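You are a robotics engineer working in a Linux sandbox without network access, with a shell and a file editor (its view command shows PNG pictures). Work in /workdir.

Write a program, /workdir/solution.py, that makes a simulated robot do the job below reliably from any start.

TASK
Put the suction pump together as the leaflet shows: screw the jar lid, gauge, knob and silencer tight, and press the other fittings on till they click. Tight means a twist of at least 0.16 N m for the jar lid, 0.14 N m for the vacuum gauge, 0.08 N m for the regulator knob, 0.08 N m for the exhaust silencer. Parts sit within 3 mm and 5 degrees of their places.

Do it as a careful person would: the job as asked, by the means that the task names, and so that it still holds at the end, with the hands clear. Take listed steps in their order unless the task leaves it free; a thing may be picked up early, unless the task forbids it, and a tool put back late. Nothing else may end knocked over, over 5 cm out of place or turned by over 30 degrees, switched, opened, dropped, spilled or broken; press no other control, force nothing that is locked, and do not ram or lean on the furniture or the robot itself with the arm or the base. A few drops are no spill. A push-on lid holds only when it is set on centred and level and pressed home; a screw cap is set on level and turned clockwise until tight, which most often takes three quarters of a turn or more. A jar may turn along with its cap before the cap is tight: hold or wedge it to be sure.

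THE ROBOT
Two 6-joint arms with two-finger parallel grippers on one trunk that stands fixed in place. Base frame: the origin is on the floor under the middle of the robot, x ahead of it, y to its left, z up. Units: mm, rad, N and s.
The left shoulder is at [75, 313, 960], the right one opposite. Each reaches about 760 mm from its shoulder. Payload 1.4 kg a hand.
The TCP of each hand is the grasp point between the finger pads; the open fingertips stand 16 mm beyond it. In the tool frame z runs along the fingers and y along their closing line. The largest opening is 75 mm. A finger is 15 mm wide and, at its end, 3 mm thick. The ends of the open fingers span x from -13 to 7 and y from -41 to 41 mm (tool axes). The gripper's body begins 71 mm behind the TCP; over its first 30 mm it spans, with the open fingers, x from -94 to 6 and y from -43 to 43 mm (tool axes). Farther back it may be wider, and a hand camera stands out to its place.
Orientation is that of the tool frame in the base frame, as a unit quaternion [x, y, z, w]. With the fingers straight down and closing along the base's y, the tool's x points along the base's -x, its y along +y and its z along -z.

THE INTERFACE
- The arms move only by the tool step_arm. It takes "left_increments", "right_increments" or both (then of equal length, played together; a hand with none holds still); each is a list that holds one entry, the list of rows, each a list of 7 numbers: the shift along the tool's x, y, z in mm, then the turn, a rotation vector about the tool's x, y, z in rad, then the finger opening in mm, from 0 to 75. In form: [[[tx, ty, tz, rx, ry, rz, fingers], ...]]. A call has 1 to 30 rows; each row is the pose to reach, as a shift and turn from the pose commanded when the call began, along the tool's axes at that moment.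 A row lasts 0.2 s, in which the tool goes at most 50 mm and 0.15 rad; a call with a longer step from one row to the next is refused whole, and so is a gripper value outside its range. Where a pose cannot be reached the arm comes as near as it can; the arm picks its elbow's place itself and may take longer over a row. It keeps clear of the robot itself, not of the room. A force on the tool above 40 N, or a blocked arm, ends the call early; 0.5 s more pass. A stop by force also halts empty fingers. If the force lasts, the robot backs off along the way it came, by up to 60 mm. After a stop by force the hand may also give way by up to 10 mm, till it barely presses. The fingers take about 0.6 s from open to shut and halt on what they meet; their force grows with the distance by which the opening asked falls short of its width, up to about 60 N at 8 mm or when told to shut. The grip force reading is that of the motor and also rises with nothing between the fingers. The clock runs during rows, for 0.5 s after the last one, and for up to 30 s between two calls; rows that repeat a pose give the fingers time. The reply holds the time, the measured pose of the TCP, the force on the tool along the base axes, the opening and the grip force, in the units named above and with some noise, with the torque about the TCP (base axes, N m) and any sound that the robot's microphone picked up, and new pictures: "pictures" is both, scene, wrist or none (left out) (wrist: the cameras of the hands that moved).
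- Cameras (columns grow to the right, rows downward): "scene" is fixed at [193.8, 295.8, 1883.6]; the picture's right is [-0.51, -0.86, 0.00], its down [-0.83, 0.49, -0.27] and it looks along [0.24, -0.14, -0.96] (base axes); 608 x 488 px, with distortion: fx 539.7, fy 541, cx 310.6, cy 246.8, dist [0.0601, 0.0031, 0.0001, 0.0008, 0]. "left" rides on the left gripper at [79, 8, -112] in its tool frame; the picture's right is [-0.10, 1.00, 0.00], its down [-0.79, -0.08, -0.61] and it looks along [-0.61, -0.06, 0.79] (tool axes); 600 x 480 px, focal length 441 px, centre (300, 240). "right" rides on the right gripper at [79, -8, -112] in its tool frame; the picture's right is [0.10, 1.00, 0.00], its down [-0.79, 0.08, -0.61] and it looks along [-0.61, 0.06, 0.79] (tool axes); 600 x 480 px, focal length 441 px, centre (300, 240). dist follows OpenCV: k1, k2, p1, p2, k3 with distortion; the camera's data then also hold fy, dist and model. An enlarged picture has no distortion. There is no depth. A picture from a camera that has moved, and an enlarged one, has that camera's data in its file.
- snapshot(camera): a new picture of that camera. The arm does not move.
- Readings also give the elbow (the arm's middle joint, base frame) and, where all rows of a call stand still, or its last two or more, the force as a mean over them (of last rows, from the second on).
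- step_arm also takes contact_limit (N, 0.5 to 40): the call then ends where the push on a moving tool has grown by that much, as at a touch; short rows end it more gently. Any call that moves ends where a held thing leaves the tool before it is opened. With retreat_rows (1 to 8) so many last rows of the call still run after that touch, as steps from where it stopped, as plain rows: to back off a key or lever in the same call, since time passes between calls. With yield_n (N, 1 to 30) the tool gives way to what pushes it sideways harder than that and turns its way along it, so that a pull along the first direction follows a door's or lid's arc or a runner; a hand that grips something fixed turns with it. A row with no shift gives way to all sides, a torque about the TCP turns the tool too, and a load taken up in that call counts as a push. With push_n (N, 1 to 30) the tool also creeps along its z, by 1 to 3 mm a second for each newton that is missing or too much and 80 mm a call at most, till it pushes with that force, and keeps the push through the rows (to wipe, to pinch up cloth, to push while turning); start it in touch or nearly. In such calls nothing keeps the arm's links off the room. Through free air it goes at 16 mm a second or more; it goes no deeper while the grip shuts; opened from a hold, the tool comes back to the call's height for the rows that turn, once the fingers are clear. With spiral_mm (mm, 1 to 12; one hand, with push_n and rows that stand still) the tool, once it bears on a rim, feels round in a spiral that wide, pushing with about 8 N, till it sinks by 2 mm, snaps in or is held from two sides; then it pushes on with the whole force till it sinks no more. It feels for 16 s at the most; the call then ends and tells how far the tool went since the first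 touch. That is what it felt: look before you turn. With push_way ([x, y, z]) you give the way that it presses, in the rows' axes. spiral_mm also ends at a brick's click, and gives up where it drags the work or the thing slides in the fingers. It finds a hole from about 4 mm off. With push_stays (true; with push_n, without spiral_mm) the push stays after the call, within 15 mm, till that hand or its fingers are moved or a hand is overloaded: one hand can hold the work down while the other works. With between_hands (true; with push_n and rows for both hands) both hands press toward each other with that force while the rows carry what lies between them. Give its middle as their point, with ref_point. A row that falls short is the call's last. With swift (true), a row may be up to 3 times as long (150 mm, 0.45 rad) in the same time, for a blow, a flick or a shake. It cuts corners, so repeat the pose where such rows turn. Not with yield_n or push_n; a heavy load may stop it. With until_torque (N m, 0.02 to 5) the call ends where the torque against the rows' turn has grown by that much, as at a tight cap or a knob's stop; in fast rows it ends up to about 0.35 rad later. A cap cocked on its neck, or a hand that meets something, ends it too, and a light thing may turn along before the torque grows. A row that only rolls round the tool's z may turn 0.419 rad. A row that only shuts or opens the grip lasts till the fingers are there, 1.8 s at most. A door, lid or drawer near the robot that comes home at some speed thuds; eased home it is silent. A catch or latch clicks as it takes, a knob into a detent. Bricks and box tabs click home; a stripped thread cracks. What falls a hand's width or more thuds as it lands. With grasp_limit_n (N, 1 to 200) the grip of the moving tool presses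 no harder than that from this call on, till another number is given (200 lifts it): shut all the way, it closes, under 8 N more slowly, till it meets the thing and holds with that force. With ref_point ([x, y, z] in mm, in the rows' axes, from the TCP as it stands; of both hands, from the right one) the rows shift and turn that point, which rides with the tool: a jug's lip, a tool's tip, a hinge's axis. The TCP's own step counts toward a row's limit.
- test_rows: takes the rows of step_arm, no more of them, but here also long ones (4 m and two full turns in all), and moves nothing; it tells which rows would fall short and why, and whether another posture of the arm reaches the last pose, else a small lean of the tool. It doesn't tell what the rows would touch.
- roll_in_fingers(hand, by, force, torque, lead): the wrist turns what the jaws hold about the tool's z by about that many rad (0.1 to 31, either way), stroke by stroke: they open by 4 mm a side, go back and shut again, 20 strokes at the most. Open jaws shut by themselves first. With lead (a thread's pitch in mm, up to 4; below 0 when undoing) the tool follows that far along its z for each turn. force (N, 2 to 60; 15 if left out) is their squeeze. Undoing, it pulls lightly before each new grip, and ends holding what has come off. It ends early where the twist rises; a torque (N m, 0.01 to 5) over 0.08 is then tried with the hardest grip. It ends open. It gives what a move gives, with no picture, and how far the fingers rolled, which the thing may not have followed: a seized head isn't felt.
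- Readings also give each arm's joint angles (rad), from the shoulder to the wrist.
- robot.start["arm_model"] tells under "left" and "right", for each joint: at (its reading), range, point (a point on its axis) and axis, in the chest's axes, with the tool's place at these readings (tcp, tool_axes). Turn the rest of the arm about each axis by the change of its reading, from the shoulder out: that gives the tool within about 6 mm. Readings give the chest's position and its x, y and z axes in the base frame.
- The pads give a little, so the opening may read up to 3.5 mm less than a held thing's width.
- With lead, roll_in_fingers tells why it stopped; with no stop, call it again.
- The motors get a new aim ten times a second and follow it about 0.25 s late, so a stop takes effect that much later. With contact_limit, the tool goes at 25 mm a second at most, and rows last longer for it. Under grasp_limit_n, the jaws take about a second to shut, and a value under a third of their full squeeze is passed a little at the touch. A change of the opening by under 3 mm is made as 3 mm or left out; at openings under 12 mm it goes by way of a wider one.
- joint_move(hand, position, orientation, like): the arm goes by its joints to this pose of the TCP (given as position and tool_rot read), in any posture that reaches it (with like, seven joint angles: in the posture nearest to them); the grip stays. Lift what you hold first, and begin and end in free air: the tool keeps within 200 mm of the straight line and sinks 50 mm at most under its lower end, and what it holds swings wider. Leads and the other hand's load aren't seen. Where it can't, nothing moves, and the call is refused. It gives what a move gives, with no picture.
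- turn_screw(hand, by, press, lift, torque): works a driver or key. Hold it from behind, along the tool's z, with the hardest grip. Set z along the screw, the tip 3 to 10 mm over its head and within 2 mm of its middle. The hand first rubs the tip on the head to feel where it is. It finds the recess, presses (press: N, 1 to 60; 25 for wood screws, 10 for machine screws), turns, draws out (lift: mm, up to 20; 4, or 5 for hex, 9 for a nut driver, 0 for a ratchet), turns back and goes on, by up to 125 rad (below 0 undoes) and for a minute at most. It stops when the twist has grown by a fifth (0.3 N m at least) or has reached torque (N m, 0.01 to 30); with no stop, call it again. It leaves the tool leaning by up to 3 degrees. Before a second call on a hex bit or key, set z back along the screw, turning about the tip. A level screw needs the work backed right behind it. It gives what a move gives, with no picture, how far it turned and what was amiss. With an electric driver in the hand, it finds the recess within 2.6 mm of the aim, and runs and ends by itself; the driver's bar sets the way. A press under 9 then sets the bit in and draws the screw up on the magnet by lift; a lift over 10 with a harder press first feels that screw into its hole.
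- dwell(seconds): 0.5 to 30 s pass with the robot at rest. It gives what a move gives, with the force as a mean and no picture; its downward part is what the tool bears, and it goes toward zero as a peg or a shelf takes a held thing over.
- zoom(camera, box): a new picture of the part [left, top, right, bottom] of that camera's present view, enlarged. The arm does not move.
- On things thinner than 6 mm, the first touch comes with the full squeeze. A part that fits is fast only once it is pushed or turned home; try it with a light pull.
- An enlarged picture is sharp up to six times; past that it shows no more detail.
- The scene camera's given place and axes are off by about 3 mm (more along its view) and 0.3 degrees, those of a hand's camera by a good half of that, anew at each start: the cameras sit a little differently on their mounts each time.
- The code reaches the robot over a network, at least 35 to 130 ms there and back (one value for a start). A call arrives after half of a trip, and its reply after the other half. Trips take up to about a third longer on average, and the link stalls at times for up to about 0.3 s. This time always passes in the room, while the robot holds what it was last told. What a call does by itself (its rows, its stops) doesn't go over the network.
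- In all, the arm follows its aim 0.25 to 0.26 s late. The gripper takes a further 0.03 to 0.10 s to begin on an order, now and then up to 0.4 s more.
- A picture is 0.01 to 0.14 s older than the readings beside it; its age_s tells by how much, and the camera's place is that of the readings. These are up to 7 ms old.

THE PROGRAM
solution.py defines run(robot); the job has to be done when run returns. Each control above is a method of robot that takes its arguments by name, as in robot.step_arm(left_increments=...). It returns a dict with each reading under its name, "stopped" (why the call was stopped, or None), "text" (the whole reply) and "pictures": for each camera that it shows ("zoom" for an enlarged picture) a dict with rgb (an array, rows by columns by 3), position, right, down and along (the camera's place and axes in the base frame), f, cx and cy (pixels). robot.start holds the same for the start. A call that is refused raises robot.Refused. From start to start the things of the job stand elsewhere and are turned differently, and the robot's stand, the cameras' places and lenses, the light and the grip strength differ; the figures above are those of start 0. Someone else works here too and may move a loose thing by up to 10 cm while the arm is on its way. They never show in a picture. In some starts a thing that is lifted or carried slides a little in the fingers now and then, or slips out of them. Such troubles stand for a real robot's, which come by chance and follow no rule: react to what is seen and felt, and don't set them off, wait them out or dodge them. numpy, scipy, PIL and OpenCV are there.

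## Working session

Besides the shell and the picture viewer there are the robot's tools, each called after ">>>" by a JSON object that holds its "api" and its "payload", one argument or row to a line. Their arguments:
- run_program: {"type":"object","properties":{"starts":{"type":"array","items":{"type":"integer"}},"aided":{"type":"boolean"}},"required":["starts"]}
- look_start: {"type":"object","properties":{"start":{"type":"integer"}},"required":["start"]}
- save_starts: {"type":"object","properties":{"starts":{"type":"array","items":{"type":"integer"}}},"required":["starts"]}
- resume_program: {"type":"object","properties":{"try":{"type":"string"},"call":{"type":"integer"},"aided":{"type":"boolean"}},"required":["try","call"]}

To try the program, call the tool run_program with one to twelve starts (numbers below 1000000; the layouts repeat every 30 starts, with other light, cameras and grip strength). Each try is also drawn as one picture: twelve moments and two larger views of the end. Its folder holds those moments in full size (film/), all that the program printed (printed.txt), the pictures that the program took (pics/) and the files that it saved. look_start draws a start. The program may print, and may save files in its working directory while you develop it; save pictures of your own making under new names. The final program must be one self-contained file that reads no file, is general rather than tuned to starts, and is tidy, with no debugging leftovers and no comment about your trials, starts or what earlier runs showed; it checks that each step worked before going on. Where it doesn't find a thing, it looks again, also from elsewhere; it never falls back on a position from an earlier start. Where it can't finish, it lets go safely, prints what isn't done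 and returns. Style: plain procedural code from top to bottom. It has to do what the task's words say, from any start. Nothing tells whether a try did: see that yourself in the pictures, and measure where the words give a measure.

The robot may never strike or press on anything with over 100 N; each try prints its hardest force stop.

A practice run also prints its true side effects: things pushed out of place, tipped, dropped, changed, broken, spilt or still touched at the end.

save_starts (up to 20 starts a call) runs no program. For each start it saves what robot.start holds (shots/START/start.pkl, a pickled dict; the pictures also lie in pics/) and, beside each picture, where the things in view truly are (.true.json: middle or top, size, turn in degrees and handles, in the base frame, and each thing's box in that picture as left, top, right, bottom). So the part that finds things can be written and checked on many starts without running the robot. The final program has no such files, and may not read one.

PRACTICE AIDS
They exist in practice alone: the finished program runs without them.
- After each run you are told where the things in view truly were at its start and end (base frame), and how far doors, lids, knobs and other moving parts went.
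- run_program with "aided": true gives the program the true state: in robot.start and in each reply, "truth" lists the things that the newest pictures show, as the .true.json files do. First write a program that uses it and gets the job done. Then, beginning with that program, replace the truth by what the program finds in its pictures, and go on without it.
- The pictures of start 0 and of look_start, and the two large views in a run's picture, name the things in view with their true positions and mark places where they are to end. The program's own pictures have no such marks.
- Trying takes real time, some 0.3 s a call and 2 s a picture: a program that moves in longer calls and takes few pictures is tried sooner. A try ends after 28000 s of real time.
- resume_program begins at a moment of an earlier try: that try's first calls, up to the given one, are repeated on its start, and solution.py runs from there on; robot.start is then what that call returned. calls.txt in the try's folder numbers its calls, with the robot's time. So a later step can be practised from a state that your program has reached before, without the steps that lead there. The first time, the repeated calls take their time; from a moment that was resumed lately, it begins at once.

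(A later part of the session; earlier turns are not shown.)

```bash
cd /workdir && ls -la . src dev && cat src/a_geom.py
```

```text
.:
total 48
drwxr-xr-x  9 agent agent 4096 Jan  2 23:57 .
drwxr-xr-x 22 root  root  4096 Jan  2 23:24 ..
drwxr-xr-x  3 agent agent 4096 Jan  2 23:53 dev
-rw-r--r--  1 agent agent  556 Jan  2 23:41 mont.py
drwxr-xr-x  2 agent agent 4096 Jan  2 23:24 pics
drwxr-xr-x 26 agent agent 4096 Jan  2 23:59 runs
drwxr-xr-x 22 agent agent 4096 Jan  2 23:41 shots
-rw-r--r--  1 agent agent 1079 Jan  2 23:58 solution.py
drwxr-xr-x  2 agent agent 4096 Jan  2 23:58 src
drwxr-xr-x  3 agent agent 4096 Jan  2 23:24 start0
drwxr-xr-x  2 agent agent 4096 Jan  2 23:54 v

dev:
total 669896
drwxr-xr-x 3 agent agent      4096 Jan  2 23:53 .
drwxr-xr-x 9 agent agent      4096 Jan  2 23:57 ..
drwxr-xr-x 2 agent agent      4096 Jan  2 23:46 __pycache__
-rw-r--r-- 1 agent agent      3365 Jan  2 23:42 base0.py
-rw-r--r-- 1 agent agent 342956930 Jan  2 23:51 fit1.pkl
-rw-r--r-- 1 agent agent      1582 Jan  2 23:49 fit1.py
-rw-r--r-- 1 agent agent 342960811 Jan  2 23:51 fit2.pkl
-rw-r--r-- 1 agent agent       954 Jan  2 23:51 fit2.py
-rw-r--r-- 1 agent agent      2127 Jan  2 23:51 fit3.py
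-rw-r--r-- 1 agent agent       448 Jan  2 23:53 g1.py
-rw-r--r-- 1 agent agent      8698 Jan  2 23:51 mesh0.py
-rw-r--r-- 1 agent agent      1801 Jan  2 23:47 rect.py

src:
total 28
drwxr-xr-x 2 agent agent  4096 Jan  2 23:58 .
drwxr-xr-x 9 agent agent  4096 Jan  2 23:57 ..
-rw-r--r-- 1 agent agent  4232 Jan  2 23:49 a_geom.py
-rw-r--r-- 1 agent agent 11457 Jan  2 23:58 b_shapes.py
"""Assembles the suction pump with two arms, guided by models fitted to the pictures.

Poses are 4 x 4 matrices in the base frame; lengths are in mm and angles in rad.
"""
import cv2
import numpy as np
from scipy.spatial.transform import Rotation

# ---------------------------------------------------------------- poses and arm kinematics

HANDS = ("left", "right")
SIDE = {"left": 1, "right": -1}
OTHER = {"left": "right", "right": "left"}
JOINT_LOW = np.array([-2.583, -1.536, 0.035, -1.536, 0.035, -2.059])
JOINT_HIGH = np.array([3.019, 2.059, 3.054, 1.536, 3.107, 2.059])
WRIST_TO_TCP = np.array([44.0, 0.0, 166.3])
FLANGE = np.array([[0.0, 0, 1], [0, 1, 0], [-1, 0, 0]])
DOWN = np.diag([-1.0, 1, -1])
UP = np.array([0.0, 0, 1])


def rot_x(a):
    c, s = np.cos(a), np.sin(a)
    return np.array([[1, 0, 0], [0, c, -s], [0, s, c]])


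def rot_y(a):
    c, s = np.cos(a), np.sin(a)
    return np.array([[c, 0, s], [0, 1, 0], [-s, 0, c]])


def rot_z(a):
    c, s = np.cos(a), np.sin(a)
    return np.array([[c, -s, 0], [s, c, 0], [0, 0, 1]])


def rot_about(vector):
    return cv2.Rodrigues(np.array(vector, float))[0]


def rot_vector(R):
    return Rotation.from_matrix(R).as_rotvec()


def pose(R=None, p=(0, 0, 0)):
    T = np.eye(4)
    if R is not None:
        T[:3, :3] = R
    T[:3, 3] = p
    return T


def inverse(T):
    return pose(T[:3, :3].T, -T[:3, :3].T @ T[:3, 3])


def apply(T, points):
    return np.asarray(points, float) @ T[:3, :3].T + T[:3, 3]


def shifted(T, shift):
    return pose(T[:3, :3], T[:3, 3] + shift)


def nudged(T, step):
    """T shifted by step[:3] and turned about its own origin by step[3:], in base axes."""
    return pose(rot_about(step[3:]) @ T[:3, :3], T[:3, 3] + step[:3])


def difference(A, B):
    """The step that nudges B to A."""
    return np.r_[A[:3, 3] - B[:3, 3], rot_vector(A[:3, :3] @ B[:3, :3].T)]


def unit(v):
    v = np.asarray(v, float)
    return v / (np.linalg.norm(v, axis=-1, keepdims=True) + 1e-12)


def length(v):
    return float(np.linalg.norm(v))


def heading(T):
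    return np.arctan2(T[1, 0], T[0, 0])


def tilt(T):
    return np.arccos(np.clip(T[2, 2], -1, 1))


def wrapped(a, period=2 * np.pi):
    return (a + period / 2) % period - period / 2


def shoulder(hand):
    return np.array([60.0, 300.0 * SIDE[hand], 960.0])


def chain(hand, q):
    """The tool's pose, and a point on and the direction of each joint's axis."""
    s = SIDE[hand]
    R1 = rot_z(-s * q[0])
    R2 = R1 @ rot_y(q[1])
    R3 = R2 @ rot_y(q[2] - np.pi / 2)
    R4 = R3 @ rot_y(q[3])
    R5 = R4 @ rot_z(s * (q[4] - np.pi / 2))
    R6 = R5 @ rot_x(-s * q[5]) @ FLANGE
    links = [shoulder(hand), R1[:, 0] * 20, R2[:, 2] * 264, R3 @ (245, 0, 60), R4[:, 0] * 74, np.zeros(3)]
    points = np.cumsum(links, axis=0)
    axes = np.array([-s * UP, R1[:, 1], R1[:, 1], R1[:, 1], s * R4[:, 2], -s * R5[:, 0]])
    return pose(R6, points[5] + R6 @ WRIST_TO_TCP), points, axes


def forward(hand, q):
    return chain(hand, q)[0]


def jacobian(hand, q):
    T, points, axes = chain(hand, q)
    return np.vstack([np.cross(axes, T[:3, 3] - points).T, axes.T])


def joints_for(hand, T):
    """Joint angles for one tool pose or a stack of them; NaN where the arm is too short."""
    s = SIDE[hand]
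    R = T[..., :3, :3]
    w = T[..., :3, 3] - R @ WRIST_TO_TCP - shoulder(hand)
    swing = np.arctan2(w[..., 1], w[..., 0])
    M = R @ FLANGE.T
    c, n = np.cos(swing)[..., None], np.sin(swing)[..., None]
    ahead, across = c * M[..., 0, :] + n * M[..., 1, :], c * M[..., 1, :] - n * M[..., 0, :]
    pitch = np.arctan2(-M[..., 2, 0], ahead[..., 0])
    r = np.hypot(w[..., 0], w[..., 1]) - 20 - 74 * np.cos(pitch)
    z = w[..., 2] + 74 * np.sin(pitch)
    upper, fore = 264, np.hypot(245, 60)
    cosine = (r * r + z * z - upper ** 2 - fore ** 2) / (2 * upper * fore)
    bend = np.arccos(np.where(np.abs(cosine) < 1, cosine, np.nan))
    q2 = np.arctan2(r, z) - np.arctan2(fore * np.sin(bend), upper + fore * np.cos(bend))
    q3 = bend + np.arctan2(60, 245)
    q5 = np.pi / 2 + s * np.arcsin(np.clip(across[..., 0], -1, 1))
    q6 = s * np.arctan2(across[..., 2], across[..., 1])
    return np.stack([-s * swing, q2, q3, pitch - q2 - q3 + np.pi / 2, q5, q6], -1)
```

```bash
cd /workdir && cat src/b_shapes.py && cat dev/base0.py && cat solution.py
```

```text
# ---------------------------------------------------------------- shapes of the things

TABLE_Z = 740.0
(BARE, TEAL, CREAM, DARK, BLUE, BRASS, WHITE, GREY, GLASS, RED, ORANGE, YELLOW, GREEN, PURPLE, SKY, BRONZE, STEEL,
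 BLACK, PAPER) = range(19)


def loft(rings, colours):
    """A skin of quads over successive rings of points, with one colour or one for each band."""
    rings = np.array(rings, float)
    count, n = rings.shape[:2]
    beside = np.roll(rings, -1, 1)
    quads = np.stack([rings[:-1], beside[:-1], beside[1:], rings[1:]], 2).reshape(-1, 4, 3)
    normals = unit(np.cross(quads[:, 2] - quads[:, 0], quads[:, 3] - quads[:, 1]))
    colour = np.repeat(np.broadcast_to(colours, count - 1), n)
    index = np.arange(len(quads)).reshape(count - 1, n)
    faces = np.vstack([np.c_[index[1:].ravel(), index[:-1].ravel()], np.c_[np.roll(index, 1, 1).ravel(), index.ravel()]])
    sharp = ((normals[faces[:, 0]] * normals[faces[:, 1]]).sum(1) < 0.88) | (colour[faces[:, 0]] != colour[faces[:, 1]])
    return {"quads": quads, "normals": normals, "colour": colour, "faces": faces, "sharp": sharp,
            "a": np.vstack([rings[1:-1].reshape(-1, 3), rings[:-1].reshape(-1, 3)]),
            "b": np.vstack([beside[1:-1].reshape(-1, 3), rings[1:].reshape(-1, 3)])}


def circle(radius, n):
    t = np.arange(n) * 2 * np.pi / n
    return (1 + (np.pi / n) ** 2 / 3) * radius * np.c_[np.cos(t), np.sin(t), np.zeros(n)]


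def lathe(profile, colours, at=(0, 0, 0), turn=None):
    """A round body from (radius, height) pairs, listed upward along its outside."""
    n = 32 if max(r for r, _ in profile) > 11 else 20
    return loft([apply(pose(turn, at), circle(r, n) + (0, 0, z)) for r, z in profile], colours)


def slab(half_x, half_y, corner, profile, colours, at=(0, 0, 0), turn=None):
    """A box with rounded corners from (inset, height) pairs; an inset of None closes a face."""
    n = 6 if corner else 1
    t = (np.arange(4)[:, None] * np.pi / 2 + np.linspace(0, np.pi / 2, n)).ravel()
    signs = np.repeat([[1, 1], [-1, 1], [-1, -1], [1, -1]], n, 0)
    rings = []
    for inset, z in profile:
        xy = np.zeros((4 * n, 2))
        if inset is not None:
            r = max(corner - inset, 0) if corner else 0
            xy = signs * (half_x - inset - r, half_y - inset - r) + r * np.c_[np.cos(t), np.sin(t)]
        rings.append(apply(pose(turn, at), np.c_[xy, np.full(4 * n, z)]))
    return loft(rings, colours)


def socket(outer, mouth, bore, height, colour, at):
    return lathe([(bore, 0), (outer, 0), (outer, height), (mouth, height), (bore, height - mouth + bore - 0.1),
                  (bore, 0), (outer, 0)], colour, at)


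def peg(radius, height, colour, at):
    return lathe([(0, 0), (radius, 0), (radius, height - 1.8), (radius - 1.3, height), (0, height)], colour, at)


def drum(radius, low, high, x=0, y=0):
    """An upright cylinder for clearance tests: middle, half sizes and corner radius."""
    return (x, y, (low + high) / 2, radius, radius, (high - low) / 2, radius)


def block(half_x, half_y, low, high, x=0, y=0, corner=0):
    return (x, y, (low + high) / 2, half_x, half_y, (high - low) / 2, corner)


def shape(lofts, bulk):
    """The lofts are what cameras see of a thing, the bulk is what hands keep clear of."""
    starts = np.cumsum([0] + [len(piece["quads"]) for piece in lofts])
    whole = {key: np.concatenate([piece[key] for piece in lofts]) for key in lofts[0]}
    whole["faces"] = np.concatenate([piece["faces"] + start for piece, start in zip(lofts, starts)])
    corners = np.unique(whole["quads"].reshape(-1, 3).round(2), axis=0)
    middle = (corners.min(0) + corners.max(0)) / 2
    whole.update(groups=list(zip(starts[:-1], starts[1:])), bulk=np.array(bulk, float), corners=corners, middle=middle,
                 radius=np.linalg.norm(corners - middle, axis=1).max())
    return whole


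DECK = 103.0
POCKET, HOLSTER_SOCKET, FILTER_PORT = (-87.6, 0.0, 21.0), (-111.6, 53.9, 21.0), (-4.6, -0.2, DECK)
KNOB_STUD, GAUGE_STUD, SILENCER_STUD = (38.4, -50.3, DECK), (102.4, -42.3, DECK), (108.4, 23.7, DECK)
HANDLE_SOCKETS = ((3.4, 59.7, DECK), (87.4, 59.7, DECK))


def pump_shape():
    lofts = [slab(134.6, 74.4, 13, [(None, 0), (0, 0), (0, 19), (2, 21), (None, 21)], DARK),
             slab(86.4, 74, 13.3, [(None, 21), (0, 21), (0, DECK - 3), (3, DECK), (None, DECK)], CREAM, (47.6, 0, 0)),
             slab(32.3, 32.3, 0, [(3.9, 0), (0, 0), (0, 34), (1, 34), (3.9, 31), (3.9, 0), (0, 0)], DARK, POCKET),
             socket(15.8, 14.8, 12.2, 24, DARK, HOLSTER_SOCKET), socket(10.7, 8.6, 6.2, 12.8, BLUE, FILTER_PORT),
             peg(3.9, 11.4, BRASS, KNOB_STUD), peg(6.1, 11.4, BRASS, GAUGE_STUD), peg(5, 11.4, BRASS, SILENCER_STUD)]
    lofts += [socket(9.2, 8.4, 5.8, 15.7, DARK, at) for at in HANDLE_SOCKETS]
    bulk = [block(135, 75, 0, 21, corner=13), block(86.5, 74, 0, DECK, 47.6, 0, 13), block(32.3, 32.3, 0, 55, *POCKET[:2]),
            drum(16, 0, 45, *HOLSTER_SOCKET[:2]), drum(10.7, 90, 116, *FILTER_PORT[:2]), drum(4, 90, 114.5, *KNOB_STUD[:2]),
            drum(6, 90, 114.5, *GAUGE_STUD[:2]), drum(5, 90, 114.5, *SILENCER_STUD[:2])]
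    return shape(lofts, bulk + [drum(9.2, 90, 119, *at[:2]) for at in HANDLE_SOCKETS])


def tray_shape(sockets, pegs):
    lofts = [slab(130, 150, 12, [(None, 0), (0, 0), (0, 11), (1, 12), (2.5, 12), (3.5, 4), (None, 4)], TEAL)]
    lofts += [socket(r, r - 1.5, r - 3, h, TEAL, (x, y, 4)) for x, y, r, h in sockets]
    lofts += [peg(r, h, TEAL, (x, y, 4)) for x, y, r, h in pegs]
    bulk = [block(130, 150, -20, 4, corner=12)] + [drum(r, 0, 4 + h, x, y) for x, y, r, h in sockets + pegs]
    bulk += [block(2, 150, 0, 12, s * 128, 0) for s in (-1, 1)] + [block(130, 2, 0, 12, 0, s * 148) for s in (-1, 1)]
    return shape(lofts, bulk)


def pipe_shape(bend=12.0, tube=6.0):
    stations = [(0, -41.5, 19)]
    for side, angles in ((-1, np.linspace(0, np.pi / 2, 6)), (1, np.linspace(np.pi / 2, np.pi, 6))):
        stations += [(a, side * (41.5 - bend) - bend * np.cos(a), 48 - tube - bend + bend * np.sin(a)) for a in angles]
    stations.append((np.pi, 41.5, 19))
    lofts = [loft([apply(pose(rot_y(a), (x, 0, z)), circle(tube, 16)) for a, x, z in stations], SKY)]
    for x, r, bore, colour in ((-41.5, 7.7, 4.2, BLUE), (41.5, 9.2, 5.7, WHITE)):
        lofts.append(lathe([(0, 14), (bore, 14), (bore, 2.5), (r - 1, 0), (r, 0), (r, 17), (tube + 0.3, 19), (0, 19)],
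                           colour, (x, 0, 0)))
    return shape(lofts, [block(45, 6, 36, 48, corner=6), drum(7.7, 0, 19, -41.5), drum(9.2, 0, 19, 41.5),
                         drum(6, 0, 41, -41.5), drum(6, 0, 41, 41.5)])


def handle_shape():
    lofts = [slab(51, 9, 3, [(None, 51), (3, 51), (0.9, 51.9), (0, 54), (0, 62), (0.9, 64.1), (3, 65), (None, 65)], DARK)]
    lofts += [lathe([(0, 0), (4.3, 0), (5.5, 1.8), (5.5, 15), (8, 15), (8, 51)], DARK, (x, 0, 0)) for x in (-42, 42)]
    bulk = [block(51, 9, 51, 65, corner=3)] + [drum(r, low, 55, x) for x in (-42, 42) for r, low in ((5.5, 0), (8, 15))]
    return shape(lofts, bulk)


SHAPES = {
    "pump": pump_shape(),
    "jar tray": tray_shape([(85, 90, 16, 20), (85, -5, 8, 4)], [(0, -5, 19, 10), (0, -5, 12, 18)]),
    "fittings tray": tray_shape([(-87, 100, 9.3, 16), (-3, 100, 9.3, 16), (85, 100, 7.5, 40), (-85, 5, 9.3, 12)],
                                [(-68, -100, 3.8, 14), (15, -100, 5.3, 14)]),
    "jar": shape([slab(28, 28, 0, [(None, 0), (0, 0), (0, 84), (None, 84)], GLASS),
                  lathe([(20, 84), (23.3, 84), (23.3, 100), (21, 100), (20, 98), (20, 84)], GLASS)],
                 [block(28, 28, 0, 84), drum(24, 70, 100)]),
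    "cage": shape([lathe([(0, 0), (11, 0), (12, 1.5), (12, 30), (17, 30), (19.5, 33), (19.5, 36), (24, 36), (24, 38), (12, 38),
                          (12, 47), (11, 48), (9.5, 47), (9.5, 3), (0, 3)], WHITE)],
                  [drum(12, 0, 48), drum(19.5, 30, 38), drum(24, 36, 38)]),
    "ball": shape([lathe([(8 * np.sin(a), 8 - 8 * np.cos(a)) for a in np.linspace(0, np.pi, 13)], RED)], [drum(8, 1, 15)]),
    "gasket": shape([lathe([(14, 0), (24, 0), (24, 5), (14, 5), (14, 0), (24, 0)], ORANGE)], [drum(24, 0, 5)]),
    "lid": shape([lathe([(0, 22), (24.5, 22), (24.5, 2.5), (27, 0), (29, 0), (29, 24), (27.5, 26), (0, 26)], BLUE),
                  peg(4, 14, WHITE, (0, 0, 26)), peg(4, 14, WHITE, (0, -20, 26))],
                 [drum(29, 0, 26), drum(4, 20, 40), drum(4, 20, 40, 0, -20)]),
    "silencer": shape([lathe([(0, 11), (5.2, 11), (5.2, 2.5), (8, 0), (10.5, 0), (10.5, 12), (11.3, 12), (12.5, 14), (12.5, 37),
                              (10, 40), (0, 40)], [STEEL] * 5 + [BRONZE] * 5)], [drum(10.5, 0, 20), drum(12.5, 13, 40)]),
    "knob": shape([lathe([(0, 11), (4.2, 11), (4.2, 2.5), (7, 0), (10, 0), (10, 12), (12, 12), (14, 14.5), (14, 25.2), (12, 28),
                          (0, 28)], GREEN)], [drum(10, 0, 20), drum(14, 12, 28)]),
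    "gauge": shape([lathe([(0, 11), (6.3, 11), (6.3, 2.5), (9, 0), (11.4, 0), (11.4, 12), (18, 12), (22, 16), (22, 28.3),
                           (20.7, 30), (19.6, 30), (0, 30)], [BRASS] * 5 + [DARK] * 5 + [WHITE])],
                   [drum(11.4, 0, 20), drum(22, 13, 30)]),
    "elbow": shape([lathe([(0, 14), (4.2, 14), (4.2, 2.5), (6.3, 0), (7, 0), (7, 23.5), (5.3, 26), (0, 26)], YELLOW),
                    lathe([(4.7, 4), (4.7, 13), (3, 20), (0, 20)], YELLOW, (0, 0, 19), rot_x(np.pi / 2))],
                   [drum(7, 0, 26), block(4.5, 10, 14.5, 23.5, 0, -10)]),
    "filter": shape([lathe([(0, 0), (4.7, 0), (5.9, 1.8), (5.9, 12), (22, 16.5), (22, 19.5), (22, 23.7), (22, 26.5), (7, 32),
                            (5.4, 32), (5.4, 44), (4.2, 46), (0, 46)], [WHITE] * 5 + [GREEN] + [WHITE] * 6)],
                    [drum(5.9, 0, 46), drum(14, 14, 29.5), drum(22, 16.5, 26.5)]),
    "holster": shape([lathe([(0, 0), (10.5, 0), (12, 2), (12, 85), (11, 85), (8.7, 82.5), (8.7, 4), (0, 4)], GREY)],
                     [drum(12, 0, 85)]),
    "pipe": pipe_shape(),
    "wand": shape([lathe([(0, 0), (2.5, 0), (3.5, 2), (3.5, 62), (7.5, 72), (7.5, 120), (4, 124), (2.8, 138), (0, 138)], PURPLE)],
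                  [drum(3.5, 0, 138), drum(7.5, 67, 122)]),
    "handle": handle_shape(),
}
TRAYS = ("jar tray", "fittings tray")
LANDMARKS = ("pump",) + TRAYS
PARTS = ("jar", "cage", "ball", "gasket", "lid", "silencer", "knob", "gauge", "elbow", "filter", "holster", "pipe", "wand",
         "handle")

# Sections of a finger from root to tip: place along the tool's z, back edge along its x, thickness.
FINGER = ((-61, -100, 22), (-49, -100, 20.5), (-39, -68, 16.5), (-27, -49, 12), (-12, -33, 6.5), (16, -7, 2.5))
FINGER_FRONT = 6.5
CAMERA_MOUNT = {hand: pose(rot_z(SIDE[hand] * 0.0975) @ rot_y(-0.6585) @ rot_z(np.pi / 2), (78.5, SIDE[hand] * 8, -112.5))
                for hand in HANDS}


def hand_shape(opening):
    lofts = [slab(50, 43, 0, [(None, -88), (0, -88), (0, -70), (None, -70)], BLACK, (-44, 0, 0))]
    for s in (-1, 1):
        rings = []
        for z, back, thick in FINGER:
            low, high = sorted((s * opening / 2, s * (opening / 2 + thick)))
            rings.append([(FINGER_FRONT, high, z), (back, high, z), (back, low, z), (FINGER_FRONT, low, z)])
        lofts.append(loft([[np.mean(rings[0], 0)] * 4] + rings + [[np.mean(rings[-1], 0)] * 4], BLACK))
        lofts.append(slab(26, 30, 0, [(None, -70), (0, -70), (0, -61), (None, -61)], BLACK, (-44 + s * 25, s * (opening / 2 - 8), 0)))
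    return shape(lofts, [])

import numpy as np, pickle, time, os, sys
from scipy.spatial.transform import Rotation as Ro
np.set_printoptions(precision=3,suppress=True,linewidth=200)
SIDE={'left':1,'right':-1}
LO=np.array([-2.58309,-1.53589,0.03491,-1.53589,0.03491,-2.05949])
HI=np.array([3.01942,2.05949,3.05433,1.53589,3.10669,2.05949])
R0=np.array([[0,0,1.],[0,1,0],[-1,0,0]])
def rx(a): c,s=np.cos(a),np.sin(a); return np.array([[1,0,0],[0,c,-s],[0,s,c]])
def ry(a): c,s=np.cos(a),np.sin(a); return np.array([[c,0,s],[0,1,0],[-s,0,c]])
def rz(a): c,s=np.cos(a),np.sin(a); return np.array([[c,-s,0],[s,c,0],[0,0,1]])
def pose(R,p):
    T=np.eye(4);T[:3,:3]=R;T[:3,3]=p;return T
def inv(T): return pose(T[:3,:3].T,-T[:3,:3].T@T[:3,3])
def fk(h,q):
    s=SIDE[h]
    R=rz(-s*q[0]);p=np.array([60,300*s,960.])+R@[20,0,0]
    R=R@ry(q[1]);p=p+R@[0,0,264]
    R=R@ry(q[2]-np.pi/2);p=p+R@[245,0,60]
    R=R@ry(q[3]);p=p+R@[74,0,0]
    R=R@rz(s*(q[4]-np.pi/2))@rx(-s*q[5])@R0
    return pose(R,p+R@[44,0,166.3])
def ik(h,T):
    s=SIDE[h];R=T[:3,:3]
    w=T[:3,3]-R@[44,0,166.3]-[60,300*s,960.]
    a=np.arctan2(w[1],w[0])
    M=rz(-a)@R@R0.T
    b=np.arcsin(np.clip(M[1,0],-1,1));pit=np.arctan2(-M[2,0],M[0,0]);c=np.arctan2(-M[1,2],M[1,1])
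    r=np.hypot(w[0],w[1])-20-74*np.cos(pit);z=w[2]+74*np.sin(pit)
    l1,l2=264,np.hypot(245,60);d=np.hypot(r,z)
    if d>l1+l2: return None
    e=np.arccos((d*d-l1*l1-l2*l2)/(2*l1*l2))
    q2=np.arctan2(r,z)-np.arctan2(l2*np.sin(e),l1+l2*np.cos(e))
    q3=e+np.arctan2(60,245)
    q=np.array([-s*a,q2,q3,pit-q2-q3+np.pi/2,np.pi/2+s*b,-s*c])
    return q
def ok(q,m=0.03): return q is not None and (q>LO+m).all() and (q<HI-m).all()
DOWN=np.diag([-1.,1,-1])
S={'cmd':{},'grip':{'left':75,'right':75},'log':[]}
def meas(r,h): return pose(Ro.from_quat(r[h+'_tool_rot']).as_matrix(),r[h+'_position'])
def joints(r,h): return np.delete(r[h+'_joint angles'],2)
def init(robot):
    S['robot']=robot;S['r']=robot.start
    for h in SIDE: S['cmd'][h]=meas(robot.start,h)
def rows(h,Ts,grip=None,**kw):
    if grip is not None: S['grip'][h]=grip
    out=[]
    for T in Ts:
        D=inv(S['cmd'][h])@T
        out.append([*map(float,D[:3,3]),*map(float,Ro.from_matrix(D[:3,:3]).as_rotvec()),float(S['grip'][h])])
    t0=time.time()
    r=S['robot'].step_arm(**{h+'_increments':[out]},**kw)
    S['cmd'][h]=Ts[-1];S['r']=r
    S['log'].append(dict(h=h,cmd=Ts[-1],r=r,kw=kw,real=time.time()-t0))
    if r['stopped']: print('STOP',r['stopped'])
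    return r
def interp(A,B,mm=40,rad=0.13):
    rv=Ro.from_matrix(A[:3,:3].T@B[:3,:3]).as_rotvec();d=B[:3,3]-A[:3,3]
    n=int(max(1,np.ceil(np.linalg.norm(d)/mm),np.ceil(np.linalg.norm(rv)/rad)))
    return [pose(A[:3,:3]@Ro.from_rotvec(rv*k/n).as_matrix(),A[:3,3]+d*k/n) for k in range(1,n+1)]
def move(h,T,mm=40,rad=0.13,hold=0,**kw):
    Ts=interp(S['cmd'][h],T,mm,rad)+[T]*hold
    while len(Ts)>30:
        rows(h,Ts[:30],**{k:v for k,v in kw.items() if k!='pictures'});Ts=Ts[30:]
    return rows(h,Ts,**kw)
def movej(h,T,hold=0,**kw):
    qa=ik(h,S['cmd'][h]);qb=ik(h,T)
    n=1
    while True:
        Ts=[fk(h,qa+(qb-qa)*k/n) for k in range(n+1)]
        if all(len(interp(a,b,45,0.14))==1 for a,b in zip(Ts,Ts[1:])): break
        n+=1
    Ts=Ts[1:]+[T]*hold
    while len(Ts)>30:
        rows(h,Ts[:30]);Ts=Ts[30:]
    return rows(h,Ts,**kw)
def save(name='log.pkl'):
    pickle.dump(S['log'],open(name,'wb'))
import sys; sys.path.insert(0,'/workdir/dev')
from base0 import *
def run(robot):
    init(robot)
    out=[];truth={t['name']:t for t in robot.start['truth']}
    park={h:pose(rz(SIDE[h]*0.7)@DOWN,[200,SIDE[h]*420,1000]) for h in SIDE}
    movej('right',park['right'])
    V={'left':[(450,395,-60),(450,395,0),(450,395,60),(470,95,-80),(470,95,-30),(450,95,20)],'right':[(440,-215,65),(440,-215,5),(440,-215,-55),(450,85,0),(450,85,40),(440,70,80)]}
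    for h in SIDE:
        for x,y,a in V[h]:
            a=np.radians(a)
            for z in range(1010,940,-10):
                T=pose(rz(a)@DOWN,[x-191*np.cos(a),y-191*np.sin(a),z])
                q=ik(h,T)
                if ok(q) and q[2]>0.7: break
            r=movej(h,T,hold=1,grip=0,pictures='wrist');out.append((h,T,r))
            for t in r['truth']: truth[t['name']]=t
        movej(h,pose(DOWN,[380,SIDE[h]*300+80,950]))
        for g in (20,45,75):
            r=move(h,S['cmd'][h],grip=g,pictures='wrist');out.append((h,S['cmd'][h],r))
        movej(h,park[h])
    pickle.dump((truth,out),open('z.pkl','wb'))
```

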